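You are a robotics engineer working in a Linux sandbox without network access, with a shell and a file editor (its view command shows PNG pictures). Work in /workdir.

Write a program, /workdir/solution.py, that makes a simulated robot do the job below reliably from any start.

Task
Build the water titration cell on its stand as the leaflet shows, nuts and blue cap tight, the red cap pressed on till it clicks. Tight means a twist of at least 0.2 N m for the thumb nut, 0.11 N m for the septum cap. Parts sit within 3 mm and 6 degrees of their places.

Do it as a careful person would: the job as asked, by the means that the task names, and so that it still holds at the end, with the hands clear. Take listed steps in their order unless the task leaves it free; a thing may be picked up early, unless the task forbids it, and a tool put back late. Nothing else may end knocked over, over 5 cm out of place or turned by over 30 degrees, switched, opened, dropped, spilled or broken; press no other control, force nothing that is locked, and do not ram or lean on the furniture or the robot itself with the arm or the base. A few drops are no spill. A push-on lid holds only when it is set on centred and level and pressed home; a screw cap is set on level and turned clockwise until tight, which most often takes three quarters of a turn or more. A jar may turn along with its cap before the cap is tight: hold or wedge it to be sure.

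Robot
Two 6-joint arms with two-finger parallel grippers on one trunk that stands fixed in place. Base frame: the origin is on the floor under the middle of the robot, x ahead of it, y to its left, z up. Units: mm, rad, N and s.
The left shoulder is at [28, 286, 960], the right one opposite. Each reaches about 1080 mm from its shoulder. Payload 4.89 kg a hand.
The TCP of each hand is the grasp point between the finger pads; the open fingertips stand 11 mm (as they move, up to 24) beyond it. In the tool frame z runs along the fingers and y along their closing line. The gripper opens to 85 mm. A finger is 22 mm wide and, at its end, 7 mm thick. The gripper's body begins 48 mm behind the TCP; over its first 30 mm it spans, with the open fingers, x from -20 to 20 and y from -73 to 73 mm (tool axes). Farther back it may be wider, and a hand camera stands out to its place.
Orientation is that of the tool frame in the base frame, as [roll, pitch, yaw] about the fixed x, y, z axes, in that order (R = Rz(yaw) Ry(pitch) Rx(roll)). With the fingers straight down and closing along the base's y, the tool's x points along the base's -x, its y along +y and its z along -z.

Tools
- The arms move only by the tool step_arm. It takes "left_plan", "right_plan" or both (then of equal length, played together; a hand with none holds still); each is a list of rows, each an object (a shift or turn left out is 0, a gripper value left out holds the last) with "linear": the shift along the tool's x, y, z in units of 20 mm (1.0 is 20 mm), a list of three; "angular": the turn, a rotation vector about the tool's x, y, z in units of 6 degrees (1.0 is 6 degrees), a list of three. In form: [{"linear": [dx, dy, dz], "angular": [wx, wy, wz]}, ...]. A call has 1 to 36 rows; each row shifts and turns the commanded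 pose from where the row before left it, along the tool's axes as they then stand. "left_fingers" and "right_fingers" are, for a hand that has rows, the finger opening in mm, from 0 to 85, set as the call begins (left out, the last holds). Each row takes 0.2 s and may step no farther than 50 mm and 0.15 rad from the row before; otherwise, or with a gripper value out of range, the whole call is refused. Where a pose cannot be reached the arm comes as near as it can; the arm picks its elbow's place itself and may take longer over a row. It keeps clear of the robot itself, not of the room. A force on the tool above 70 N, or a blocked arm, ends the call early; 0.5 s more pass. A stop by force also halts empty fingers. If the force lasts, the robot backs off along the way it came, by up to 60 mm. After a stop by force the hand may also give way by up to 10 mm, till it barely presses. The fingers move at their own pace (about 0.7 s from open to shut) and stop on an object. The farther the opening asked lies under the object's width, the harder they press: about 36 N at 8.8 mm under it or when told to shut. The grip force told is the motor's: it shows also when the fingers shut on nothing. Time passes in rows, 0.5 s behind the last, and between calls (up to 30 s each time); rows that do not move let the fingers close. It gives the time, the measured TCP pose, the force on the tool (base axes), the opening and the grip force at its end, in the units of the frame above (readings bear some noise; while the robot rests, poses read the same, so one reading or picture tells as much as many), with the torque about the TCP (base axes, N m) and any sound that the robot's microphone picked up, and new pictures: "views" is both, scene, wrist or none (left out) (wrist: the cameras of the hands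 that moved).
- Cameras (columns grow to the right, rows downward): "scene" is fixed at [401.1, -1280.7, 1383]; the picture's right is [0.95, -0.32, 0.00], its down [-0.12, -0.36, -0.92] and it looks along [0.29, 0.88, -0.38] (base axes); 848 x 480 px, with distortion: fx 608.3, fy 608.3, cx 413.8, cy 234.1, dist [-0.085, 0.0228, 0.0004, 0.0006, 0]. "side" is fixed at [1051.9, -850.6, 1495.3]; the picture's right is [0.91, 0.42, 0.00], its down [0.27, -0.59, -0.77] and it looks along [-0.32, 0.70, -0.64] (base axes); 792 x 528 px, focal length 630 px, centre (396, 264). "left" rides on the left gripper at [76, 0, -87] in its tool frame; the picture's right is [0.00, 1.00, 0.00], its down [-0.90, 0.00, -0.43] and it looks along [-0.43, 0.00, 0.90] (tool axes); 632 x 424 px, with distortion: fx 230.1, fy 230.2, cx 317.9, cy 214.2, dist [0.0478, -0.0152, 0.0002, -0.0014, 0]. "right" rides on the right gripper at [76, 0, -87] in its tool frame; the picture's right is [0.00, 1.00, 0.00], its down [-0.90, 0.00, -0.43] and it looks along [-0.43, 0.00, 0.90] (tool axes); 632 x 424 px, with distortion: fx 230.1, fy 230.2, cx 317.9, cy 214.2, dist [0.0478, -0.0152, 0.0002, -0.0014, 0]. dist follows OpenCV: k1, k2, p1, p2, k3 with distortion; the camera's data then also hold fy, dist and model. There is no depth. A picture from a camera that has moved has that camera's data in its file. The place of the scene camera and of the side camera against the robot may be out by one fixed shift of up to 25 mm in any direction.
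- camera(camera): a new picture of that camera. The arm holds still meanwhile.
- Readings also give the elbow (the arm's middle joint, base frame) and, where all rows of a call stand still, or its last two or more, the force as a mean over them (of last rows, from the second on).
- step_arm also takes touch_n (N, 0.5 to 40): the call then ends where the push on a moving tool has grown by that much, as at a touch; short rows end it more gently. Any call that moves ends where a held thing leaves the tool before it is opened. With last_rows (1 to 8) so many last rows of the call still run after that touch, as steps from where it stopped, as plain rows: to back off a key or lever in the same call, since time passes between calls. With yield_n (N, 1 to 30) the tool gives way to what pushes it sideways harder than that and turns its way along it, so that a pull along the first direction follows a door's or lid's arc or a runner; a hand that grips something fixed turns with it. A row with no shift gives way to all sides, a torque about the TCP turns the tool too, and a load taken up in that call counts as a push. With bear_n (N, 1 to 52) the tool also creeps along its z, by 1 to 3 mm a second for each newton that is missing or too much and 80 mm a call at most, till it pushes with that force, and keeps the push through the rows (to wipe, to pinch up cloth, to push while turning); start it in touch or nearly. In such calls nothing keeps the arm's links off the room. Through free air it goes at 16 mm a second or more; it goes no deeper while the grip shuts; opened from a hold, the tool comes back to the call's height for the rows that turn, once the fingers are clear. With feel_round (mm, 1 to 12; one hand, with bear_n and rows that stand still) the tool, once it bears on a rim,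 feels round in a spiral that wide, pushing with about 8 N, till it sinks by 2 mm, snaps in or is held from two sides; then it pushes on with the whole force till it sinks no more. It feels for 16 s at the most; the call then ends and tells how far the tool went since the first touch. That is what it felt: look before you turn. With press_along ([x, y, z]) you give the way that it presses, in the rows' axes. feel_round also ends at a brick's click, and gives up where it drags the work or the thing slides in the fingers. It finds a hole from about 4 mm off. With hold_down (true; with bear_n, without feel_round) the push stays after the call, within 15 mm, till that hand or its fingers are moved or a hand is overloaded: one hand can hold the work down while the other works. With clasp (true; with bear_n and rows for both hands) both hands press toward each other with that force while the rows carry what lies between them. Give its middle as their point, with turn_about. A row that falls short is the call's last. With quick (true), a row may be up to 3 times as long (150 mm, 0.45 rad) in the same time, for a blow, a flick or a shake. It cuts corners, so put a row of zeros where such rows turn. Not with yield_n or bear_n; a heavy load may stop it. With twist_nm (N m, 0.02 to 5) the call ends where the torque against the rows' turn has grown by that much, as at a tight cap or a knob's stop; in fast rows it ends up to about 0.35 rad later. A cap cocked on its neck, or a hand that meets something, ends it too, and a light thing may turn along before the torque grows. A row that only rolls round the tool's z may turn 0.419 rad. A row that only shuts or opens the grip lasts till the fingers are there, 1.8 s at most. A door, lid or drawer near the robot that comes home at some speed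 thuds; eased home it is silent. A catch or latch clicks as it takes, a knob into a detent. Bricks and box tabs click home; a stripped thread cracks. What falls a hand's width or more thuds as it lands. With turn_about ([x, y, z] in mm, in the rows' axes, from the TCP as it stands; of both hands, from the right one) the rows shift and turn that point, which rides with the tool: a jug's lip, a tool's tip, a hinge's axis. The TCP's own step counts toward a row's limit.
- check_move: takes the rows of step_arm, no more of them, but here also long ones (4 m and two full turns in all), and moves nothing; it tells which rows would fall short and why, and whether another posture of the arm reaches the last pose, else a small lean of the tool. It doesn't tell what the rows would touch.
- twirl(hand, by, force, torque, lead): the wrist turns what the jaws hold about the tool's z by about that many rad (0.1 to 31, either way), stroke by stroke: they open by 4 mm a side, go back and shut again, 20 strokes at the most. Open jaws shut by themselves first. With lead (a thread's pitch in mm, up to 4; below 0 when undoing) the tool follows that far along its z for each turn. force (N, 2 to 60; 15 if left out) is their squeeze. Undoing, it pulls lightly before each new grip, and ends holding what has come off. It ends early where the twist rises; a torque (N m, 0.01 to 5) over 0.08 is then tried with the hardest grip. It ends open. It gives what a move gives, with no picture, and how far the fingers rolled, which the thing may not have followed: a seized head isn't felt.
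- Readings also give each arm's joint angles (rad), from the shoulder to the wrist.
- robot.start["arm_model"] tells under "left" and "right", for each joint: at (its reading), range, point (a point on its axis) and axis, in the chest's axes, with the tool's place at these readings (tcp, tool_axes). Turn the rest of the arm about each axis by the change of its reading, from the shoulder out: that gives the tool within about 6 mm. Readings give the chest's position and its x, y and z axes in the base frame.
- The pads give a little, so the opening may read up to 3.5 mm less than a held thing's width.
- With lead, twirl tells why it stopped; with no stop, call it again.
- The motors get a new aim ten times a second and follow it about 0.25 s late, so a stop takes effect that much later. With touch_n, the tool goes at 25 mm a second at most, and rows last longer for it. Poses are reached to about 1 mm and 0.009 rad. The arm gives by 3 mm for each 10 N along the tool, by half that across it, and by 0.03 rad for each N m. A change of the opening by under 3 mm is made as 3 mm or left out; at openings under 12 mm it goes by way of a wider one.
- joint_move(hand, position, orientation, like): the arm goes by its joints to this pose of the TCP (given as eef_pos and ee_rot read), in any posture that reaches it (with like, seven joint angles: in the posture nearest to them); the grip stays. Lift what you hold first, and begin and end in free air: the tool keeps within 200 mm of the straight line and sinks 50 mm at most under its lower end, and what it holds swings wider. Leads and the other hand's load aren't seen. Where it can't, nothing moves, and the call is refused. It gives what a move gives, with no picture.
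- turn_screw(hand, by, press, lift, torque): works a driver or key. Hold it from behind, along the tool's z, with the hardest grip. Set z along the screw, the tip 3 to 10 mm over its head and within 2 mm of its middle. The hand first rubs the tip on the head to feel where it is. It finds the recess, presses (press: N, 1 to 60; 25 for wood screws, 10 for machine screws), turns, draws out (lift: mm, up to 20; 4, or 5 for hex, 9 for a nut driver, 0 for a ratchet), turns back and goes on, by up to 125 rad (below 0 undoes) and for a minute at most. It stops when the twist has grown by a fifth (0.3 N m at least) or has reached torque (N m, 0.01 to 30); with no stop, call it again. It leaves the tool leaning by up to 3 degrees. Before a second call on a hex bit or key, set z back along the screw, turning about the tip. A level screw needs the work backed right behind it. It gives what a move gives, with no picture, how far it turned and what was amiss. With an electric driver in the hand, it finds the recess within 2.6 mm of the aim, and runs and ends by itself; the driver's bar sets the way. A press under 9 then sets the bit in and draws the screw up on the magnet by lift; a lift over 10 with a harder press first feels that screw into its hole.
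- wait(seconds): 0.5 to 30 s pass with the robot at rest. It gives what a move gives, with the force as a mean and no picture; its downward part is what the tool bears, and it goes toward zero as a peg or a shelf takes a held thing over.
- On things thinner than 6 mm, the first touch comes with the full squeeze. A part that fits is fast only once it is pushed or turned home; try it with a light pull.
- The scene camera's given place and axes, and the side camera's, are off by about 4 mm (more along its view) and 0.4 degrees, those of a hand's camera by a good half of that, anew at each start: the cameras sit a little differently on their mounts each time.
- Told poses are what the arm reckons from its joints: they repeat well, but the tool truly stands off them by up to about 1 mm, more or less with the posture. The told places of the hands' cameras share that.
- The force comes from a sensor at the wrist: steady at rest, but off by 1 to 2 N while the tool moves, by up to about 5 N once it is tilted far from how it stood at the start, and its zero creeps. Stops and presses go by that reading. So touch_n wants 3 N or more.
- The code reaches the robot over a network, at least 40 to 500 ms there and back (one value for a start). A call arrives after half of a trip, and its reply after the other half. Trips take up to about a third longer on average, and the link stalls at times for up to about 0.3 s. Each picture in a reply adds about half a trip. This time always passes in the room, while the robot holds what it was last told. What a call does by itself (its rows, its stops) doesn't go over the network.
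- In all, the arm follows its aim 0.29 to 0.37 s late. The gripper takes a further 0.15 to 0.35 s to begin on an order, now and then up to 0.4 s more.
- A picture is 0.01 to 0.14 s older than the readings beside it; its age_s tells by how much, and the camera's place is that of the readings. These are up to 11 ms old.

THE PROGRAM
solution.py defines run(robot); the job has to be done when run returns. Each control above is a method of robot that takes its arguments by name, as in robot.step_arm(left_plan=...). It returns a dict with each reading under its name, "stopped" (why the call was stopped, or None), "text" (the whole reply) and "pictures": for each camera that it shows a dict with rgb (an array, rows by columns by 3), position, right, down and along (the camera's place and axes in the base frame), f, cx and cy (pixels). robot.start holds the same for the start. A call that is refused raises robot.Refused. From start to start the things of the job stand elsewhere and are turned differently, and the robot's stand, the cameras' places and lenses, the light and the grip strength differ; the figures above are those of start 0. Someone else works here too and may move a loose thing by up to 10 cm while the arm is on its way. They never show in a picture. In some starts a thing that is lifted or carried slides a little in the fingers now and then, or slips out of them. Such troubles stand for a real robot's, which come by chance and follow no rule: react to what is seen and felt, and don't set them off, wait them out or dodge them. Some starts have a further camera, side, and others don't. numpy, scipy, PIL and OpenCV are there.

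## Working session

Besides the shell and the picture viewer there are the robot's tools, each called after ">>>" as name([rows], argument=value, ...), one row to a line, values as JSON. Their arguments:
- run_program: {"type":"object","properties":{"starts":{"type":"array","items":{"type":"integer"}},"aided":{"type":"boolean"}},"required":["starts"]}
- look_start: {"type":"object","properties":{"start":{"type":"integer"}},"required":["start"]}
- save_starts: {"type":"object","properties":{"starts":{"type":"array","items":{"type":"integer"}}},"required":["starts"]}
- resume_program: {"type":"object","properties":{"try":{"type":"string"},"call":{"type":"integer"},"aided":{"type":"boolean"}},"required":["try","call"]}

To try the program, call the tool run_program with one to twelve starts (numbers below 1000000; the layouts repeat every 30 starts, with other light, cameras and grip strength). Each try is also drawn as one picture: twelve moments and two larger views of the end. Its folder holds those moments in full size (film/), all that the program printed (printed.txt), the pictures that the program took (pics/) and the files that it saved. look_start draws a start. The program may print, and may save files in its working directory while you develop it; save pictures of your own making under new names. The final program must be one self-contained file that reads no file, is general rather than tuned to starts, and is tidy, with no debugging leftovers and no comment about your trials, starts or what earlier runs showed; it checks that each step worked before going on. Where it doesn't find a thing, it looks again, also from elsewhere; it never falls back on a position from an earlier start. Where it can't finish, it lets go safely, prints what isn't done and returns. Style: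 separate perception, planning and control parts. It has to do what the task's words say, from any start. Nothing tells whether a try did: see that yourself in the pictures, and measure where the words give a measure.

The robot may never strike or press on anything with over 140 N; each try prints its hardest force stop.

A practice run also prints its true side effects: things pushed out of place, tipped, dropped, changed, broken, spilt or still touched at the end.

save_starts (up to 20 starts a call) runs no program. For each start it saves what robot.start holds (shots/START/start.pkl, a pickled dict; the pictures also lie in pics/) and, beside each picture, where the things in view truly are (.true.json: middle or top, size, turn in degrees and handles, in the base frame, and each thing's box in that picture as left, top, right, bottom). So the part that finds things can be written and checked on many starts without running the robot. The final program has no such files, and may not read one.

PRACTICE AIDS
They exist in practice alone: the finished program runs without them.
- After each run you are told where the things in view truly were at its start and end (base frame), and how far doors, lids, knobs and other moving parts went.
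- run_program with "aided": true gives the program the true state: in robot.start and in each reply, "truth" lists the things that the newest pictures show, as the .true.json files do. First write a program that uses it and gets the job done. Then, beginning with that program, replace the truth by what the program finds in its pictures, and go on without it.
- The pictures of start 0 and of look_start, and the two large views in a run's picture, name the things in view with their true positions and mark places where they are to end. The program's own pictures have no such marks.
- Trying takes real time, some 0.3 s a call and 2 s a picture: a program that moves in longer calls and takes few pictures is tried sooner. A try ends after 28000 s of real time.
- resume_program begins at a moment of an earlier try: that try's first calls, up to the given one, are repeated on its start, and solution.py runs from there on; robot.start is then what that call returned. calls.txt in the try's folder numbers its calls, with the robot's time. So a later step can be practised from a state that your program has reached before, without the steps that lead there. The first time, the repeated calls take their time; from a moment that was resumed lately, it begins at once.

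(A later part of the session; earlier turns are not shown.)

```bash
cd /workdir/w && cat src/30_kin.py src/35_grasp.py
```

```text
# ======================================================================================================
# Planning
# ======================================================================================================

SIDE = {'left': 1, 'right': -1}
UPPER_ARM, FOREARM, WRIST_SIDE, WRIST_OUT, TOOL = 425.0, 392.0, 134.0, 100.0, 242.0
STRETCH = 812.0
WRIST_RANGE = 2.95
DOWN = np.diag([-1.0, 1.0, -1.0])


def shoulder(hand):
    return np.array([60.0, 420.0 * SIDE[hand], 960.0])


def flange(hand):
    return np.array([[-1, 0, 0], [0, 0, -SIDE[hand]], [0, -SIDE[hand], 0]])


def arm_plane(hand, T):
    """The arm's swing, the wrist's pitch and bend, and how far out and up the forearm has to reach."""
    wrist = T[:3, 3] - TOOL * T[:3, 2] - shoulder(hand)
    swing = np.arctan2(wrist[1], wrist[0]) + SIDE[hand] * np.arcsin(WRIST_SIDE / max(np.hypot(*wrist[:2]), 200))
    along, wrist = T[:3, 2] @ rot_z(swing), wrist @ rot_z(swing)
    pitch, bend = np.arctan2(-along[0], -along[2]), np.arccos(np.clip(-SIDE[hand] * along[1], -1, 1))
    return swing, pitch, bend, wrist[0] - WRIST_OUT * np.cos(pitch), wrist[2] + WRIST_OUT * np.sin(pitch)


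def joints(hand, T, slack=0.0):
    """Swing, shoulder, elbow, pitch, bend and roll for a tool pose, or None if it is out of easy reach."""
    swing, pitch, bend, out, up = arm_plane(hand, T)
    span = np.hypot(out, up)
    rest = (rot_z(swing) @ rot_y(pitch) @ rot_x(SIDE[hand] * bend)).T @ T[:3, :3] @ flange(hand).T
    roll = np.arctan2(rest[0, 2], rest[0, 0])
    easy = (SIDE[hand] * swing > -1.0 - 0.03 * slack and span < STRETCH + slack and out > 230 - 20 * slack and abs(roll) < WRIST_RANGE + 0.03 * slack
            and abs(bend - np.pi / 2) < 1.15 + 0.03 * slack and -1.75 - 0.03 * slack < pitch < 1.2 + 0.03 * slack)
    if not easy:
        return None
    elbow = np.arccos(min((span ** 2 - UPPER_ARM ** 2 - FOREARM ** 2) / (2 * UPPER_ARM * FOREARM), 1))
    lift = np.arctan2(out, up) - np.arctan2(FOREARM * np.sin(elbow), UPPER_ARM + FOREARM * np.cos(elbow))
    return np.array([swing, lift, elbow, pitch, bend, roll])


def skeleton(hand, q):
    """The elbow, the forearm's end and the two wrist joints."""
    swing, lift, elbow, pitch = q[:4]
    a = np.array([UPPER_ARM * np.sin(lift), 0, UPPER_ARM * np.cos(lift)])
    b = a + (FOREARM * np.sin(lift + elbow), 0, FOREARM * np.cos(lift + elbow))
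    c = b - (0, SIDE[hand] * WRIST_SIDE, 0)
    d = c + (WRIST_OUT * np.cos(pitch), 0, -WRIST_OUT * np.sin(pitch))
    return shoulder(hand) + np.array([a, b, c, d]) @ rot_z(swing).T


def tool_pose(hand, q):
    axes = rot_z(q[0]) @ rot_y(q[3]) @ rot_x(SIDE[hand] * q[4]) @ rot_y(q[5]) @ flange(hand)
    return pose(skeleton(hand, q)[3] + TOOL * axes[:, 2], axes)


def arm_balls(hand, T):
    """Centres of balls, 62 mm in radius, that cover the forearm and the wrist."""
    q = joints(hand, T, slack=8)
    if q is None:
        return T[None, :3, 3] - TOOL * T[:3, 2]
    bones = skeleton(hand, q)
    return np.vstack([np.linspace(a, b, n) for a, b, n in zip(bones, bones[1:], (8, 3, 3))])


def within_reach(hand, T):
    """T, drawn back toward the shoulder as far as the arm needs."""
    for _ in range(3):
        swing, _, _, out, up = arm_plane(hand, T)
        over = out - np.sqrt(max((STRETCH - 1) ** 2 - up ** 2, 0))
        T = shifted(T, -rot_z(swing)[:, 0] * max(over, 0))
    return T


def between(A, B, step, angle):
    """Poses on the straight way from A (left out) to B."""
    spin = Rotation.from_matrix(B[:3, :3] @ A[:3, :3].T).as_rotvec()
    n = max(1, int(np.ceil(max(np.linalg.norm(B[:3, 3] - A[:3, 3]) / step, np.linalg.norm(spin) / angle))))
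    return [pose(A[:3, 3] + (B[:3, 3] - A[:3, 3]) * k / n, Rotation.from_rotvec(spin * k / n).as_matrix() @ A[:3, :3])
            for k in range(1, n + 1)]


def by_joints(hand, A, B):
    """Poses on the way from A (left out) to B on which all joints turn evenly, or None."""
    a, b = joints(hand, A, slack=4), joints(hand, B, slack=4)
    if a is None or b is None:
        return None
    fine = [tool_pose(hand, q) for q in np.linspace(a, b, 9)]
    longest = max(max(np.linalg.norm(s[:3]) / 42, np.linalg.norm(s[3:]) / 0.13)
                  for s in (untwist(inverse(P) @ Q) for P, Q in zip(fine, fine[1:])))
    return [tool_pose(hand, q) for q in np.linspace(a, b, int(8 * longest) + 2)[1:-1]] + [B]


class Room:
    """What a hand must keep clear of: the bench, and a cloud of points for each thing."""

    def __init__(self, clouds):
        self.clouds = [(cloud, cloud.min(0), cloud.max(0)) for cloud in clouds]

    def hand_gap(self, T, opening, within=16.0):
        """The hand's distance from the things, as far as it is under `within`."""
        frames, halves = hand_boxes(opening)
        frames = T @ frames
        spans = np.einsum('kij,kj->ki', np.abs(frames[:, :3, :3]), halves) + within
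        lows, highs = frames[:, :3, 3] - spans, frames[:, :3, 3] + spans
        gap = within
        for cloud, low, high in self.clouds:
            for j in np.flatnonzero(((lows < high) & (highs > low)).all(1)):
                beyond = np.abs((cloud - frames[j, :3, 3]) @ frames[j, :3, :3]) - halves[j]
                outside = np.maximum(beyond, 0)
                gap = min(gap, np.sqrt(np.einsum('ij,ij->i', outside, outside).min()))
        return gap

    def gap_of_points(self, points, radius, within=16.0):
        """The distance of balls round these points from the things."""
        gap = within
        for cloud, low, high in self.clouds:
            near = points[((points > low - radius - gap) & (points < high + radius + gap)).all(1)]
            if len(near):
                gap = min(gap, cdist(near, cloud).min() - radius)
        return gap

    def arm_gap(self, hand, T):
        balls = arm_balls(hand, T)
        return min(self.gap_of_points(balls, 62), balls[:, 2].min() - 62 - BENCH)

    def gap(self, hand, T, opening, load=None):
        """The least distance of arm, hand and load (points in the tool frame) from the things."""
        gap = min(self.hand_gap(T, opening), self.arm_gap(hand, T))
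        return gap if load is None else min(gap, self.gap_of_points(apply(T, load), 2))


def lowest(T, opening, load=None):
    """The height above the bench of the lowest point of hand and load."""
    points = hand_corners(opening).reshape(-1, 3)
    return apply(T, points if load is None else np.vstack([points, load]))[:, 2].min() - BENCH


def route(room, hand, start, goal, opening, load=None):
    """Poses that lead up from `start`, over everything and down to `goal`, or None."""
    near = apart(start, goal) < 110 and np.linalg.norm(untwist(inverse(start) @ goal)[3:]) < 0.5
    ends = [min(room.gap(hand, T, opening, load) - 1.5, 12) for T in (start, goal)]
    heights = [lowest(T, opening, load) for T in (start, goal)]

    def rise(T, by):
        return [within_reach(hand, P) for P in between(T, shifted(T, UP * by), 20, 1)] if by > 1 else []

    def clear(poses, margin):
        return all(room.gap(hand, T, opening, load) >= margin for T in poses)

    for level in ([min(heights), max(heights)] if near else []) + list(range(125, 400, 30)):
        up, down = ([T] + rise(T, level - height) for T, height in zip((start, goal), heights))
        across = by_joints(hand, up[-1], down[-1])
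        if across is None or min(lowest(T, opening, load) for T in across) < level - (3 if near else 20):
            continue
        dense = [T for A, B in zip([up[-1]] + across, across) for T in between(A, B, 22, 0.1)]
        if clear(dense, min(ends) if level < 125 else 12) and clear(up[1:], ends[0]) and clear(down[1:], ends[1]):
            return up[2:-1:2] + up[1:][-1:] + across + down[-3:0:-2] + down[:1] * (len(down) > 1)
    return None


CAMERA = pose((76, 0, -87), np.array([[0, -0.9028, -0.4301], [1, 0, 0], [0, -0.4301, 0.9028]]))


def leaning(yaw, tilt):
    """Tool axes with level jaws: the fingers point down, and by `tilt` toward `yaw`, away from the camera."""
    return rot_z(yaw) @ rot_y(-tilt) @ DOWN


def bearing(hand, point):
    """The direction in which the arm reaches out to a point."""
    return arm_plane(hand, pose(point, DOWN))[0]


def resting(hand):
    return pose((400, 540 * SIDE[hand], 1100), leaning(0.6 * SIDE[hand], 0))


def resting_cloud(hand):
    """Points round a resting arm, which the other arm has to keep well away from."""
    T = resting(hand)
    centres = np.vstack([arm_balls(hand, T), apply(T, np.outer(np.arange(-200, 1, 50), UP))])
    return (centres[:, None] + 135 * unit(np.array(list(itertools.product((-1, 0, 1), repeat=3))))).reshape(-1, 3)


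# A way to take a part from one pose to another. `hold` is the tool's pose in the part's frame, `width` the part's
# width between the pads and `opening` that of the jaws on the way down to it.
Transfer = collections.namedtuple('Transfer', 'cost hand hold source target width opening')
SPIN_STEP = 15 * DEG
LAYING_AIR = 6  # a part that is laid down may be let go this far above the bench


def spins(kind, T):
    """The poses that put a part in the same place as T does, and whose y axis is level."""
    if not is_round(kind):
        return [T]
    if is_lying(T):
        y = unit(np.cross(UP, T[:3, 2]))
        return [pose(T[:3, 3], np.column_stack([np.cross(side * y, T[:3, 2]), side * y, T[:3, 2]])) for side in (1, -1)]
    return [T @ pose(axes=rot_z(a)) for a in np.arange(0, 2 * np.pi - 0.01, SPIN_STEP)]


def best_hold(grip, tilt, floors, seated):
    """The tool's pose on a part at this tilt from its axis, and the length of the contact.

    The fingertips stay above each floor (a normal and a level in the part's frame) and, if the part is to be
    seated, above the gripped stretch's lower end.
    """
    axes = leaning(0, tilt)
    x, z = np.meshgrid(np.arange(-grip.aside, grip.aside + 0.1, 1), np.arange(grip.low - 12, grip.high + 12, 0.5))
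    tips = np.column_stack([x.ravel(), 0 * x.ravel(), z.ravel()])
    edge = tips[:, None] + np.linspace(-11, 11, 12)[:, None] * axes[:, 0]
    allowed = np.ones(len(tips), bool)
    for normal, level in floors:
        allowed &= (edge @ normal).min(1) >= level + 1.3
    if seated:
        allowed &= ((edge[..., 2] >= grip.low) | (np.abs(edge[..., 0]) > grip.ledge + 1)).all(1)
    line = (np.outer(np.arange(grip.low + 0.25, grip.high, 0.5), UP) - tips[:, None]) @ axes
    inset = np.minimum(np.minimum(11 - np.abs(line[..., 0]), -line[..., 2]), 26 + line[..., 2])
    contact = 0.5 * ramp(inset, 0, 2.5).sum(1) * allowed
    merit = np.minimum(contact, 22) + 0.02 * np.clip(inset, 0, 8).sum(1) * allowed - 0.02 * np.abs(tips[:, 0])
    merit -= 0.01 * np.abs(tips[:, 2] - (grip.low + grip.high) / 2)
    k = merit.argmax()
    return pose(tips[k] - finger_tip(grip.width) * axes[:, 2], axes), contact[k]


def holds(kind, grip, source, target, seated):
    """The holds across a part that suit it at both ends of a transfer, each with its cost and width."""
    floors = [(T[2, :3], (SHAPES[kind].cloud @ T[2, :3]).min() - air)
              for T, air in ((source, 0), (target, LAYING_AIR * (is_lying(target) and not seated)))]
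    leans = [np.arctan2(-T[2, 0], T[2, 2]) for T in (source, target)]
    for angle in leans[1] + np.radians([0, 8, -8, 15, -15, 22, -22, 30, -30, 38, -38, 45, -45, 52, -52]):
        tilts = [abs(np.angle(np.exp(1j * (angle - lean)))) / DEG for lean in leans]
        if max(tilts) > (31 if seated and kind not in CANNOT_STAND else 56):
            continue
        hold, contact = best_hold(grip, angle, floors, seated and kind != 'stirrer')
        if contact < 1.8:
            continue
        cost = (tilts[0] + (3 if seated else 1) * tilts[1]) / 30 + 6 / contact
        if kind == 'cover':
            for yaw in (45, 135, 225, 315):
                yield cost, pose((*grip.at, 0), rot_z(yaw * DEG)) @ hold, grip.width
        else:
            for side in (1, -1)[:1 + (grip.at[1] > 0)]:
                yield cost, shifted(hold, (0, side * grip.at[1], 0)), grip.width


def end_holds(kind, source):
    """The holds on the two ends of a lying part."""
    shape = SHAPES[kind]
    width = np.ptp(shape.cloud @ source[:3, :3].T @ unit(source[:3, 2] * (1, 1, 0)))
    for tilt, aside in itertools.product((0, 15, -15), (0, 7, -7)) if width < 72 else ():
        axes = leaning(np.arctan2(source[1, 1], source[0, 1]), tilt * DEG)
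        tip = apply(source, shape.middle + (0, aside, 0))
        tip[2] = BENCH + 1 + 11 * np.sin(abs(tilt) * DEG)
        hold = inverse(source) @ pose(tip - finger_tip(width) * axes[:, 2], axes)
        yield 2 + abs(tilt) / 15 + abs(aside) / 7, hold, width


def all_holds(kind, source, target, seated):
    """A lying part that is only moved to another spot may also be held in a spare way."""
    yield from holds(kind, GRIPS[kind], source, target, seated)
    if not seated and is_lying(source) and source[2, 0] * target[2, 0] > 0.5:
        yield from end_holds(kind, source)
        if kind in SPARE_GRIPS:
            yield from holds(kind, SPARE_GRIPS[kind], source, target, seated)


class Site:
    """One end of a transfer: the poses that the part may have there, and what is around it.

    `supports` are the things that the fingertips come close to by design; `rise` is the straight way up from there.
    """

    def __init__(self, poses, obstacles, supports, rise, sweep=0):
        self.poses, self.room, self.supports = poses, Room(obstacles), Room(supports)
        self.rise, self.sweep = rise, sweep

    def cost(self, hand, T, opening):
        """What it costs to have the tool at T; infinite if it cannot get there."""
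        q = joints(hand, T)
        if q is None or joints(hand, shifted(T, UP * self.rise)) is None or lowest(T, opening) < 0.6:
            return np.inf
        if apply(T, hand_corners(opening)[10:])[..., 2].min() < BENCH + 8 or self.room.arm_gap(hand, T) < 12:
            return np.inf
        gap = 12.0
        for lift in (0, 12, 30, 55):
            raised = shifted(T, UP * lift)
            gap = min(gap, self.room.hand_gap(raised, opening, gap))
            if gap < 1.5 or self.supports.hand_gap(raised, opening, 2.0) < 0.3:
                return np.inf
        return 8 / gap + 0.25 * abs(q[5]) + 0.3 * (q[2] < 0.4)

    def best(self, hand, hold, opening):
        """The cheapest of the part's poses for this hold. A part to be screwed needs room for a stroke."""
        costs = np.array([self.cost(hand, T @ hold, opening) for T in self.poses])
        costs = np.max([np.roll(costs, k) for k in range(self.sweep + 1)], axis=0)
        return costs.min(), self.poses[costs.argmin()]


def plan_transfer(kind, source, target, hand_costs, seated):
    """The cheapest way to take a part from one site to the other, or None."""
    def postures_at(site):
        groups = {}
        for T in site.poses:
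            groups.setdefault(round(np.arctan2(-T[2, 0], T[2, 2]) / (np.pi / 2)) % 4, []).append(T)
        for poses in groups.values():
            part = copy.copy(site)
            part.poses = poses
            yield part

    options = [(cost + hand_cost + (5 - margin) / 2, hand, hold, a, b, width, width + 2 * margin)
               for a in postures_at(source) for b in postures_at(target)
               for cost, hold, width in all_holds(kind, a.poses[0], b.poses[0], seated)
               for hand, hand_cost in hand_costs.items() for margin in (5, 2.5)]
    best = Transfer(np.inf, *[None] * 6)
    for cost, hand, hold, a, b, width, opening in sorted(options, key=lambda option: option[0]):
        if cost + 1.4 >= best.cost:
            break
        there, start = a.best(hand, hold, opening)
        if cost + there + 0.7 < best.cost:
            here, end = b.best(hand, hold, width + 6)
            if cost + there + here < best.cost:
                best = Transfer(cost + there + here, hand, hold, start, end, width, opening)
    return best if best.hand else None


def other_hand(hand):
    return HANDS[1 - HANDS.index(hand)]


def pick_site(scene, part):
    supports = [scene.holder] if part.kind in IN_HOLDER else []
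    rise = 40 if supports else 12
    return Site(spins(part.kind, part.pose), scene.clouds(part, *supports), [t.cloud for t in supports], rise)


def hover_height(step):
    """How far above its place a part is held for aiming."""
    return 60 if step.kind == 'stirrer' else step.entry + 25


def nearest_spin(kind, place, T):
    """The pose that puts a part in its place with the least turn from T."""
    if kind == 'stirrer' and place[:3, 2] @ T[:3, 2] < 0:
        place = turned(place, rot_z(np.pi), apply(place, SHAPES[kind].middle))
    if not is_round(kind):
        return place
    rest = place[:3, :3].T @ T[:3, :3]
    return place @ pose(axes=rot_z(np.arctan2(rest[1, 0] - rest[0, 1], rest[0, 0] + rest[1, 1])))


def seat_site(scene, step):
    """The site of a step's place."""
    place = shifted(scene.stand.pose @ step.place, UP * step.drop)
    poses = spins(step.kind, place)
    if step.kind == 'stirrer':
        poses += spins(step.kind, turned(place, rot_z(np.pi), apply(place, SHAPES['stirrer'].middle)))
    supports = [part for part in scene.parts if part.fitted and part.kind in ('cover', step.host)]
    return Site(poses, scene.clouds(scene.part_for(step), *supports), [part.cloud for part in supports],
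                hover_height(step), 6 if step.twist else 0)


def free_spots(scene, part, count=6):
    """Spots on the bench that have room around them and are easy to reach, the best first."""
    grid = apply(scene.stand.pose, [(x, y, 0) for x in range(-480, 481, 30) for y in range(-180, 121, 30)])
    points = np.vstack([cloud[::4] for cloud in scene.clouds(part)])
    room = (cdist(grid[:, :2], points[:, :2]) - 0.5 * np.minimum(points[:, 2] - BENCH, 120)).min(1)
    reach = np.min([np.abs(np.linalg.norm((grid - shoulder(hand))[:, :2], axis=1) - 700) for hand in HANDS], 0)
    merit = np.minimum(room, 110) - 0.15 * reach - 0.03 * np.linalg.norm(grid - part.middle, axis=1)
    spots = []
    for spot in grid[np.argsort(-merit)]:
        if len(spots) < count and all(np.linalg.norm(spot - other) > 70 for other in spots):
            spots.append(spot * (1, 1, 0))
    return spots


def plan_fitting(scene, step, hand_costs):
    """A way to take a step's part straight to its place, or None."""
    return plan_transfer(step.kind, pick_site(scene, scene.part_for(step)), seat_site(scene, step), hand_costs, True)


def plan_staging(scene, part, step, hand_costs):
    """A way to stand a step's part on a free spot or else to lay it there, so that it can be taken on; or None."""
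    kind, source, clouds, spots = part.kind, pick_site(scene, part), scene.clouds(part), free_spots(scene, part)

    def site(axes, spot):
        return Site(spins(kind, shifted(on_bench(part.shape, axes), spot)), clouds, [], 30)

    def take_on(source, spot):
        if kind in CANNOT_STAND:
            return plan_transfer(kind, source, seat_site(scene, step), hand_costs, True)
        return plan_transfer(kind, source, site(np.eye(3), spot), hand_costs, False)

    for spot in spots if kind not in CANNOT_STAND else ():
        transfer = take_on(source, spot)
        if transfer:
            return transfer
    tilt = np.arccos(part.pose[2, 2]) if is_lying(part.pose) else np.pi / 2
    for yaw, spot, hand in itertools.product((180, 135, 225), spots, HANDS):
        axes = rot_z(bearing(hand, spot) + yaw * DEG) @ rot_y(tilt)
        transfer = plan_transfer(kind, source, site(axes, spot + UP * LAYING_AIR), hand_costs, False)
        if transfer and take_on(site(axes, spot), spot):
            return transfer
    return None


def plan_rolling(scene, part):
    """How to roll a lying part away from what it lies against: the hand, the pose in which its shut fingertips
    rest on the part, and their way from there. None if there is no room for that.
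    """
    room, across = Room(scene.clouds(part)), unit(np.cross(UP, part.pose[:3, 2]))
    across = max((across, -across), key=lambda way: room.gap_of_points(part.cloud + 15 * way, 0, 40))
    grip = GRIPS[part.kind]
    top = apply(part.pose, UP * (grip.low + grip.high) / 2) * (1, 1, 0) + UP * part.cloud[:, 2].max()
    site = Site([], scene.clouds(part), [], 30)
    for ahead, tilt, side, hand in itertools.product((-4, 0, 4), (0, 12, -12), (1, -1), HANDS):
        axes = leaning(np.arctan2(*(side * across)[1::-1]), 0)
        axes = axes @ rot_x(tilt * DEG)
        T = pose(top + ahead * across - axes[:, 2] * finger_tip(0), axes)
        if max(site.cost(hand, shifted(T, by * across), 0) for by in (0, 30)) < np.inf:
            return hand, T, 30 * across
    return None
```

```bash
cd /workdir/w && cat src/40_arm.py src/50_job.py src/55_build.py dev.py exp11.py t16.py
```

```text
# ======================================================================================================
# Control
# ======================================================================================================

class Trouble(Exception):
    """A step did not go as planned."""


class Arm:
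    """One arm with its gripper and camera. `aim` follows the pose that the robot was last told."""

    GIVE = np.array([0.2, 0.2, 0.35])  # mm per N along the tool's axes

    def __init__(self, robot, hand):
        self.robot, self.hand = robot, hand
        self.camera, self.pads = Camera(), None
        self.take(robot.start)
        self.aim = self.pose
        self.from_camera = inverse(camera_pose(robot.start['pictures'][hand])) @ self.pose
        self.clicked = False

    def take(self, reply):
        self.reply = reply
        self.pose = pose(reply[self.hand + '_eef_pos'],
                         Rotation.from_euler('xyz', reply[self.hand + '_ee_rot']).as_matrix())
        self.opening = reply[self.hand + '_grip_width']
        self.force = np.array(reply.get(self.hand + '_mean force', reply[self.hand + '_wrist_force']), float)
        self.torque = np.array(reply[self.hand + '_torque'], float)

    def play(self, poses, still=0, fingers=None, **options):
        """Runs through the poses, one row each if they are close enough; returns why it was stopped, or None."""
        poses = [T for A, B in zip([self.aim] + poses, poses) for T in between(A, B, 48, 0.145)]
        poses += [poses[-1] if poses else self.aim] * still
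        if fingers is not None:
            options[self.hand + '_fingers'] = float(np.clip(fingers, 0, 85))
        for first in range(0, len(poses), 36):
            part = poses[first:first + 36]
            steps = [untwist(inverse(A) @ B) for A, B in zip([self.aim] + part, part)]
            rows = [{'linear': (s[:3] / 20).tolist(), 'angular': (s[3:] / (6 * DEG)).tolist()} for s in steps]
            self.take(self.robot.step_arm(**{self.hand + '_plan': rows}, **options))
            self.clicked |= bool(re.search('heard:.*(click|snap)', self.reply['text']))
            self.aim = part[-1]
            trace(self, options)
            if self.reply['stopped']:
                self.aim = self.pose
                return self.reply['stopped']
        return None

    def line(self, goal, step, **options):
        return self.play(between(self.aim, goal, step, 0.13), **options)

    def follow(self, poses, **options):
        """A move through free air. If the arm falls a little short, it is sent on to the last pose."""
        goal = poses[-1]
        for _ in range(3):
            stopped = self.play(poses, still=2, **options)
            short = np.linalg.norm(self.pose[:3, 3] - goal[:3, 3])
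            self.aim = self.pose
            if stopped or short > 40:
                raise Trouble(f'the {self.hand} arm did not get through: {stopped or "it fell short"}')
            if short < 3:
                return
            poses = between(self.aim, goal, 5, 0.05)

    def rise(self, by, **options):
        """Straight up, as far as the arm reaches."""
        self.follow([within_reach(self.hand, T) for T in between(self.aim, shifted(self.aim, UP * by), 12, 1)], **options)

    def settle(self, goal, within=0.5):
        """A short, careful move through free air, corrected till the measured pose is the goal."""
        for _ in range(2):
            off = untwist(inverse(self.pose) @ goal)
            if np.linalg.norm(off[:3]) < within and np.linalg.norm(off[3:]) < 0.007:
                return
            if self.line(self.aim @ inverse(self.pose) @ goal, 5, still=1, touch_n=6):
                raise Trouble(f'the {self.hand} hand met something')

    def lower(self, height, step=5.0, touch=4):
        """Straight down to this height of the TCP, or to a touch. Returns whether it was stopped."""
        return bool(self.line(shifted(self.aim, UP * (height - self.pose[2, 3])), step, touch_n=touch))

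    def give(self, force):
        """How far the arm gives under a force."""
        axes = self.pose[:3, :3]
        return axes @ (self.GIVE * (force @ axes))

    def torque_about(self, point):
        """The torque on the tool about the upright through a point."""
        return self.torque[2] + np.cross(self.pose[:3, 3] - point, self.force)[2] / 1000

    def feel_round(self, width, force):
        """Feels for a hole under the held part, and pushes the part in."""
        self.play([], still=2, feel_round=width, bear_n=force, press_along=(-UP @ self.aim[:3, :3]).tolist())
        self.aim = self.pose

    def push(self, force, zero, floor):
        """From a touch, pushes straight down with this force, but no deeper than the height `floor`."""
        for _ in range(8):
            missing = UP * force - (self.force - zero)
            if missing[2] < 0.1 * force or self.pose[2, 3] < floor:
                break
            missing *= min(1, 25 / missing[2])
            if self.line(shifted(self.aim, -self.give(missing)), 1.5, still=3):
                break

    def ease(self, zero):
        """Takes the load off the hand without moving it."""
        self.line(shifted(self.aim, self.give(self.force - zero)), 3)

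    def jaws(self, opening):
        self.play([], still=4, fingers=opening)
        if opening and self.opening < opening - 2:
            self.play([], still=5)

    def look(self):
        picture = self.robot.camera(camera=self.hand)['pictures'][self.hand]
        self.pose = camera_pose(picture) @ self.from_camera
        view = HandView(picture, self.camera, self.pose, self.opening)
        if self.pads is None:
            self.pads = calibrate_by_pads(view)
            view = HandView(picture, self.camera, self.pose, self.opening)
        keep(self, picture)
        return view


# ======================================================================================================
# The job
# ======================================================================================================

# Where the camera is held to look over the bench: x and y in the stand's frame, and its turn in degrees.
SURVEY = [(-400, -170, 0), (-370, 10, 25), (-150, 0, -25), (-140, -180, 0),
          (110, -180, 0), (120, 0, 25), (340, 10, -25), (360, -170, 0)]
SECOND_SURVEY = [(460, -90, 30), (420, 60, 0), (240, -100, -20), (230, 40, 10), (0, -160, 30),
                 (-240, 40, -10), (-260, -100, 20), (-440, 60, 0), (-470, -90, -30)]


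class Bench:
    """The two arms at the bench: moving about and looking. One arm works while the other rests."""

    def __init__(self, robot):
        self.robot = robot
        self.arms = {hand: Arm(robot, hand) for hand in HANDS}
        self.scene = Scene()
        self.busy = None

    def room(self, arm, *but):
        return Room(self.scene.clouds(*but) + [resting_cloud(other_hand(arm.hand))])

    def travel(self, arm, goal, opening=None, part=None):
        """Goes over everything to the goal, with a part in the hand or else with the jaws set to `opening`."""
        load = apply(inverse(arm.pose), part.cloud) if part else None
        way = route(self.room(arm, part), arm.hand, arm.aim, goal, max(round(arm.opening), opening or 0), load)
        if way is None:
            raise Trouble(f'the {arm.hand} arm has no way to get there')
        arm.follow(way, fingers=opening)

    def rest(self, arm):
        if np.linalg.norm(untwist(inverse(arm.pose) @ resting(arm.hand))[:3]) > 20:
            self.travel(arm, resting(arm.hand))

    def use(self, hand):
        if self.busy != hand:
            self.rest(self.arms[other_hand(hand)])
            self.busy = hand
        return self.arms[hand]

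    def look_from(self, eye, yaw):
        """A picture from about this place, by the hand that gets there more easily."""
        axes = leaning(heading(self.scene.stand.pose) + np.pi / 2 + yaw, 0)
        wanted = pose(eye - axes @ CAMERA[:3, 3], axes)
        goals = {hand: within_reach(hand, wanted) for hand in HANDS}
        hand = min(HANDS, key=lambda hand: apart(goals[hand], wanted) + 0.1 * np.linalg.norm(eye - shoulder(hand))
                   + 1e4 * (joints(hand, goals[hand]) is None))
        arm = self.use(hand)
        self.travel(arm, goals[hand], 85)
        return arm.look()

    def look_over(self, spots, height):
        return [self.look_from(apply(self.scene.stand.pose, (x, y, height)), yaw * DEG) for x, y, yaw in spots]

    def survey(self):
        scene = self.scene
        fixed = [View(picture, Camera()) for name, picture in self.robot.start['pictures'].items() if name not in HANDS]
        area = pose((720, -150, BENCH)), (-430, -750), (430, 750)
        scene.stand.pose = max((found for view in fixed for found in search('stand', [view], area)), key=lambda f: f[0])[1]
        scene.leaflet.pose = scene.stand.pose @ pose((0, 220, 0), rot_x(64 * DEG))
        views = self.look_over(SURVEY, 305)
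        scene.leaflet.pose = None
        scene.locate(scene.stand, views, around(scene.stand.pose[:3, 3], 90))
        scene.leaflet.pose = find_leaflet(views, scene.stand.pose)
        for thing in (scene.holder, *scene.parts):
            scene.locate(thing, views)
        self.calibrate(views)

    def find(self, part):
        """Looks for a part round where it last was, then all over the bench, then from other places."""
        scene, last = self.scene, part.pose
        part.pose = None
        if last is not None:
            x, y, _ = apply(inverse(scene.stand.pose), apply(last, part.shape.middle))
            views = self.look_over([(x + dx, min(y, 30) + dy, yaw) for dx, dy, yaw in ((50, -30, 20), (-50, 20, -20))], 290)
            if scene.locate(part, views, around(last[:3, 3], 140), 0.35):
                return
        for spots in (SURVEY, SECOND_SURVEY):
            if scene.locate(part, self.look_over(spots, 320)):
                return
        raise Trouble(f'the {part.kind} cannot be found')

    def calibrate(self, views):
        """Corrects the hand cameras by how the things and the finger pads appear from different places."""
        things = self.scene.things(self.scene.leaflet)
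        for arm in [arm for arm in self.arms.values() if arm.pads] * 2:
            items = [(thing.shape, thing.pose, nearest_views(views, thing.middle, 4), resting_doubt(thing)) for thing in things]
            poses = fit(items + [arm.pads], (2, 1.5), self.scene.others(), arm.camera)
            for thing, T in zip(things, poses):
                thing.pose = T


class Handler(Bench):
    """Picks parts up and sets them down."""

    def hand_costs(self):
        return {hand: 0.7 * (hand != self.busy) for hand in HANDS}

    def pick(self, part, transfer):
        """Looks at a part from just above, grips it and lifts it a little."""
        arm = self.use(transfer.hand)
        grasp = transfer.source @ transfer.hold
        rise = max(45, part.cloud[:, 2].max() - BENCH + 22 - lowest(grasp, transfer.opening))
        self.travel(arm, within_reach(arm.hand, shifted(grasp, UP * rise)), transfer.opening)
        view, others = arm.look(), self.scene.others(part)
        seen = refine(part.shape, transfer.source, [view], resting_doubt(part), others=others)
        log('   seen', part.kind, (seen[:3, 3] - transfer.source[:3, 3]) @ arm.pose[:3, :3], round(likeness(part.shape, seen, [view], others), 2))
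        part.sure = False
        if likeness(part.shape, seen, [view], others) < 0.3 or apart(seen, transfer.source) > 5:
            raise Trouble(f'the {part.kind} is not where it was')
        part.pose = min(spins(part.kind, seen), key=lambda T: angle_between(T[:3, 1], seen[:3, 1]))
        grasp = part.pose @ transfer.hold
        arm.settle(shifted(grasp, UP * (arm.pose[2, 3] - grasp[2, 3])), 0.8)
        if arm.lower(grasp[2, 3] + 4):
            raise Trouble(f'the fingers met something above the {part.kind}')
        arm.settle(shifted(grasp, UP * 4), 0.8)
        thin = is_lying(part.pose) and part.shape.radius < 8
        if arm.lower(grasp[2, 3] - 6 * thin, 1.5, 3):
            if arm.pose[2, 3] > grasp[2, 3] + 2.5:
                raise Trouble(f'the fingers met something beside the {part.kind}')
            arm.line(shifted(arm.aim, UP * 0.6), 1)
        arm.jaws(0)
        part.in_hand = inverse(arm.pose) @ part.pose
        part.in_hand[1, 3] = inverse(transfer.hold)[1, 3]
        self.check_grip(arm, part)
        arm.rise(45 if part.kind in IN_HOLDER else 15)
        self.check_grip(arm, part)
        return arm

    @staticmethod
    def check_grip(arm, part):
        if abs(arm.opening - GRIPS[part.kind].width) > 3.5:
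            raise Trouble(f'the {part.kind} is not in the jaws')
        part.pose = arm.pose @ part.in_hand

    def let_go(self, arm, part, rise=45):
        part.pose, part.in_hand = arm.pose @ part.in_hand, None
        arm.jaws(GRIPS[part.kind].width + 6)
        arm.rise(rise)

    def set_down(self, arm, part, target):
        goal = target @ inverse(part.in_hand)
        self.travel(arm, shifted(goal, UP * 25), part=part)
        self.check_grip(arm, part)
        arm.lower(goal[2, 3] - 6, 2.5, 3)
        self.let_go(arm, part)
        part.pose = target

    def stage(self, part):
        """Moves a part to a free spot of the bench, turning it upright or a quarter of the way there."""
        transfer = plan_staging(self.scene, part, self.hand_costs())
        if transfer is None:
            raise Trouble(f'there is no way to grip the {part.kind}')
        log('STAGE', part.kind, transfer.hand, round(transfer.cost, 1), transfer.target[:3, 3], transfer.target[2, 2], [round(angle_between(-(T @ transfer.hold)[:3, 2], UP) / DEG) for T in transfer[3:5]])
        self.set_down(self.pick(part, transfer), part, transfer.target)


class Builder(Handler):
    """Fits the parts one by one."""

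    def fetch(self, part, step):
        """Brings a part to just above its place."""
        scene = self.scene
        for _ in range(4):
            if not part.sure:
                self.find(part)
            transfer = plan_transfer(step.kind, pick_site(scene, part), seat_site(scene, step), self.hand_costs(), True)
            if transfer:
                log('PLAN', step.kind, transfer.hand, round(transfer.cost, 1), 'tilt', round(angle_between(-(transfer.target @ transfer.hold)[:3, 2], UP) / DEG), 'hold', transfer.hold[:3, 3], transfer.opening)
                arm = self.pick(part, transfer)
                self.travel(arm, shifted(transfer.target @ inverse(part.in_hand), UP * hover_height(step)), part=part)
                self.check_grip(arm, part)
                return
            self.stage(part)
        raise Trouble(f'the {part.kind} could not be stood up')

    def aim(self, arm, part, step):
        """Measures the held part and its place in one picture. Returns the place."""
        view = arm.look()
        if part.kind != 'stirrer':
            part.pose = find_in_hand(part.shape, arm.pose @ part.in_hand, view)[0]
            part.in_hand = inverse(arm.pose) @ part.pose
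        return nearest_spin(part.kind, find_place(self.scene, step, view), part.pose)

    def enter(self, arm, part, step):
        """Lowers the held part into its seat, feeling round if it catches. Returns its place."""
        for attempt in range(3):
            place = self.aim(arm, part, step)
            goal = shifted(place, UP * step.drop) @ inverse(part.in_hand)
            home, zero = goal[2, 3], arm.force
            arm.settle(shifted(goal, UP * (arm.pose[2, 3] - home)), 1.0)
            if not arm.lower(home + step.entry + 4):
                arm.settle(shifted(goal, UP * (step.entry + 4)))
                arm.lower(home - 4 * (part.kind != 'stirrer'), 2.5)
            log('   LEFT', step.kind, round(arm.pose[2, 3] - home, 1), 'of', step.entry)
            if arm.pose[2, 3] - home > step.thread + 2.5 and not step.drop:
                before = arm.pose
                arm.feel_round(3 + attempt, 14 if step.push else 8)
                log('   LEFT after feeling', round(arm.pose[2, 3] - home, 1), (arm.pose[:3, 3] - before[:3, 3]) @ arm.pose[:3, :3])
                if np.linalg.norm(arm.force - zero) > 3:
                    arm.ease(zero)
            self.check_grip(arm, part)
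            if arm.pose[2, 3] - home < max(step.thread + 2.5, min(step.entry - 2.5, 15) * bool(step.push)):
                return place
            arm.rise(home + hover_height(step) - arm.pose[2, 3])
        raise Trouble(f'the {part.kind} does not go in')

    def screw(self, arm, part, step, place):
        """Turns the held part clockwise, a quarter turn at a time, till it is tight. Ends with the jaws open.

        Once the part resists, the strokes go in small steps. Its twist is the torque that goes when the jaws open.
        """
        start, axis = arm.pose, apply(arm.pose, part.in_hand[:3, 3])
        home = (place @ inverse(part.in_hand))[2, 3]
        width, gently = GRIPS[part.kind].width, False

        def way(count):
            return [turned(start, rot_z(-a), axis) for a in np.linspace(0, np.pi / 2, count)]

        for stroke in range(int(4 * step.thread / step.pitch) + 12):
            slack = arm.torque_about(axis)
            if gently:
                arm.jaws(0)
                for T in way(31)[1:]:
                    arm.play([T], still=1)
                    if arm.torque_about(axis) - slack > step.twist:
                        break
            else:
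                rows = [shifted(T, -UP * 1.5 * (stroke < 4)) for T in way(12)]
                stopped = arm.play(rows[:1] * 4 + rows, fingers=0, twist_nm=0.5 * step.twist)
            if abs(arm.opening - width) > 3.5:
                raise Trouble(f'the {part.kind} is not in the jaws')
            force, twist = arm.force, arm.torque_about(axis)
            arm.jaws(width + 7)
            force, twist = force - arm.force, twist - arm.torque_about(axis)
            log('  stroke', stroke, gently, 'left', round(arm.pose[2, 3] - home, 1), 'twist', round(twist, 2), force, bool(stopped))
            if gently and twist > 0.85 * step.twist:
                return
            gently = twist > 0.3 * step.twist or bool(stopped) and not gently
            shift = np.r_[0.5 * arm.give(force)[:2], max(-step.pitch / 4, home - start[2, 3])]
            start, axis, arm.aim = shifted(start, shift), axis + shift, arm.pose
            done = (heading(start) - heading(arm.pose) + 0.5) % (2 * np.pi) - 0.5
            arm.play(way(12)[:max(1, int(done / (np.pi / 22)))][::-1], still=2)
        raise Trouble(f'the {part.kind} does not get tight')

    def press(self, arm, part, place, force):
        """Presses on the part's top with the fingertips. Returns how much too high it then stands."""
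        opening, axes = 6 * (part.kind == 'generator'), arm.aim[:3, :3]
        goal = pose(apply(place, UP * part.shape.height) - axes @ lowest_tip(axes), axes)
        arm.jaws(opening)
        arm.settle(shifted(goal, UP * (arm.pose[2, 3] - goal[2, 3])), 1.0)
        zero = arm.force
        arm.lower(goal[2, 3] - 5, 2.5)
        log('   TOP', part.kind, round(arm.pose[2, 3] - goal[2, 3], 1))
        if force:
            arm.push(force, zero, goal[2, 3] - 4)
        height = arm.pose[2, 3] - goal[2, 3]
        log('   TOP pressed', round(height, 1), arm.force - zero, arm.clicked)
        if force:
            arm.ease(zero)
        arm.rise(30)
        return height

    def fit(self, step):
        scene = self.scene
        part = scene.part_for(step)
        if part.in_hand is None:
            self.fetch(part, step)
            checkpoint(self, f'hover{sum(part.fitted for part in scene.parts)}')
        arm = self.arms[self.busy]
        arm.clicked = False
        place = self.enter(arm, part, step)
        if step.twist:
            self.screw(arm, part, step, place)
        self.let_go(arm, part, 70 if part.kind == 'stirrer' else 45)
        part.pose, part.fitted = shifted(place, (scene.stand.pose @ step.place)[:3, 3] - place[:3, 3]), True
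        if step.push or step.twist:
            self.press(arm, part, place, step.push)
        arm.jaws(50)
        arm.look()
        checkpoint(self, f'done{sum(part.fitted for part in scene.parts) - 1}')

    def recover(self):
        arm = self.arms[self.busy]
        for part in self.scene.parts:
            if part.in_hand is not None:
                if arm.opening > GRIPS[part.kind].width - 3.5:
                    raise
                part.pose, part.in_hand, part.sure = None, None, False
        arm.jaws(arm.opening + 6)
        arm.rise(45)

    def build(self):
        for step in STEPS[sum(p.fitted for p in self.scene.parts):]:
            for attempt in range(4):
                try:
                    self.fit(step)
                    break
                except Trouble as trouble:
                    log('TROUBLE', trouble)
                    self.recover()
            else:
                return


import pickle, time, base64, zlib
np.set_printoptions(precision=2, suppress=True, linewidth=200, legacy='1.25' if np.__version__ >= '2' else False)
LOG = open('log.txt', 'w')
SHOT = [0]
CALLS = [0]
STATE = None
T0 = time.process_time()
def log(*a): print(*a, file=LOG, flush=True)
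class Counted:
    def __init__(self, robot): self._r = robot; self.start = robot.start; self.Refused = robot.Refused
    def __getattr__(self, name):
        def call(**kw):
            r = getattr(self._r, name)(**kw); CALLS[0] += 1
            if 'truth' in r: Counted.truth = r['truth']
            return r
        return call
def trace(arm, options):
    r = arm.reply; extra = [l for l in r['text'].split('\n') if l and not l.startswith(('left', 'right', 'chest', 'time_s', 'stopped', 'pictures'))]
    opt = {k.split('_')[-1] if 'fingers' in k else k: np.round(v, 2).tolist() for k, v in options.items()}
    log(f"   #{CALLS[0]} {r['time_s']:.0f}s {arm.hand[0]}", arm.pose[:3, 3].round(1), 'off', (arm.pose[:3, 3] - arm.aim[:3, 3]).round(1), 'F', arm.force.round(1), 'T', arm.torque, 'w', arm.opening, r[arm.hand + '_grip_force'], opt or '', (r['stopped'] or '').split(';')[0].replace('the force on the tool changed by as much as was asked', 'touch')[:160], extra or '')
def keep(arm, picture):
    SHOT[0] += 1
    p = dict(picture); p['png'] = cv2.imencode('.png', p.pop('rgb'))[1]
    with open('views.pkl', 'ab') as f: pickle.dump(dict(n=SHOT[0], hand=arm.hand, picture=p, tool=arm.pose, opening=arm.opening, mount=arm.camera.mount.copy(), neutral=arm.camera.neutral, time=arm.reply['time_s'], things=[(t.kind, t.pose, t.fitted, t.in_hand) for t in JOB[0].scene.things()]), f)
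    log('   shot', SHOT[0])
JOB = [None]
def checkpoint(job, tag):
    sc = job.scene
    st = dict(tag=tag, call=CALLS[0], things=[{k: v for k, v in t.__dict__.items() if k != 'shape'} for t in (sc.stand, sc.leaflet, sc.holder, *sc.parts)], busy=job.busy,
              arms={h: (a.aim, a.camera.mount, a.camera.neutral, a.pads is not None) for h, a in job.arms.items()})
    def plain(x):
        if isinstance(x, np.ndarray): return {'nd': x.tolist()}
        if isinstance(x, dict): return {k: plain(v) for k, v in x.items()}
        if isinstance(x, (list, tuple)): return [plain(v) for v in x]
        return x.item() if isinstance(x, np.generic) else x
    with open('state.txt', 'a') as f: f.write(repr(plain(st)) + '\n')
    log('== checkpoint', tag, 'call', CALLS[0], f'cpu {time.process_time() - T0:.0f}')
def restore(job):
    JOB[0] = job
    if STATE is None: return False
    def rich(x):
        if isinstance(x, dict): return np.array(x['nd']) if 'nd' in x else {k: rich(v) for k, v in x.items()}
        return [rich(v) for v in x] if isinstance(x, list) else x
    st = rich(STATE); sc = job.scene; CALLS[0] = st['call']; job.busy = st['busy']
    for t, d in zip((sc.stand, sc.leaflet, sc.holder, *sc.parts), st['things']): t.__dict__.update(d)
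    for h, (aim, mount, neutral, pads) in st['arms'].items():
        a = job.arms[h]; a.aim, a.camera.mount, a.camera.neutral = aim, mount, neutral
        if pads: a.pads = (pad_shape(85), np.eye(4), [], np.zeros(6))
    return True
def run(robot):
    job = Builder(Counted(robot))
    if not restore(job):
        job.survey(); checkpoint(job, 'survey')
    job.build()
from off import *
def scene_of(s):
    sc=Scene(); S=ROUGH[s].copy(); 
    if s!=25: S=pose((round((S[0,3]-20)/50)*50+20,round((S[1,3]-20)/50)*50+20,740),rot_z(-np.pi/2))
    else: S=pose((594,-495,740),rot_z(-135*DEG))
    sc.stand.pose=S; sc.leaflet.pose=S@pose((0,225,0),rot_x(64*DEG)); TP=true_poses(s)
    for t in [sc.holder]+sc.parts:
        for i,(k,T,tl) in enumerate(TP):
            if k==t.kind: t.pose=T; del TP[i]; break
    if sc.holder.pose is None:
        T=sc['indicator'].pose; sc.holder.pose=T@pose((-23,-24,-4))
    return sc
def tilts(tr): return '/'.join(f'{np.arcsin(-(T@tr.hold)[2,0])/DEG:.0f}' for T in (tr.source,tr.target))
HC={'left':0,'right':0}
def stage(sc,st,p,tag=''):
    tr=plan_staging(sc,p,st,HC)
    if not tr and is_lying(p.pose):
        r=plan_rolling(sc,p)
        if r: p.pose=shifted(p.pose,r[2]*0.45); return f' {tag}ROLL {st.kind} {r[0]}'
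    if not tr: return f' {tag}{st.kind[:4].upper()}:NONE'+('' if p.pose[2,2]>.9 else '*')
    out=f' {tag}[{st.kind[:4]} {p.pose[2,2]:.0f}>{tr.target[2,2]:.0f} {tr.hand[0]}{tilts(tr)} w{tr.width:.0f} ({tr.cost:.0f})]'
    p.pose=shifted(on_bench(p.shape,tr.target[:3,:3]),apply(tr.target,p.shape.middle)*(1,1,0)); return out
if __name__=='__main__':
  for s in ([int(a) for a in sys.argv[1:]] or range(30)):
    sc=scene_of(s); line=f'{s}:'; t0=time.time()
    for st in STEPS:
        if any(p.pose is None for p in sc.parts): break
        fut=sc.before(st); tr=plan_fitting(fut,st,HC)
        if not tr: line+=stage(sc,st,sc.parts[fut.parts.index(fut.part_for(st))],'early')
    for i,st in enumerate(STEPS):
        p=sc.part_for(st)
        if p.pose is None: line+=' ?'
        else:
          for n in range(4):
            tr=plan_fitting(sc,st,HC)
            if tr:
                T=tr.target@tr.hold; a=np.arcsin(-T[2,0])/DEG
                if abs(a)>20 or tr.cost>7: line+=f" {st.kind[:4]}:{tr.hand[0]}{a:.0f}"+(f'({tr.cost:.0f})' if tr.cost>7 else '')
                break
            o=stage(sc,st,p); line+=o
            if 'NONE' in o: break
        p.pose=sc.stand.pose@st.place; p.fitted=True
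    print(line,f'{time.time()-t0:.0f}s',flush=True)
```

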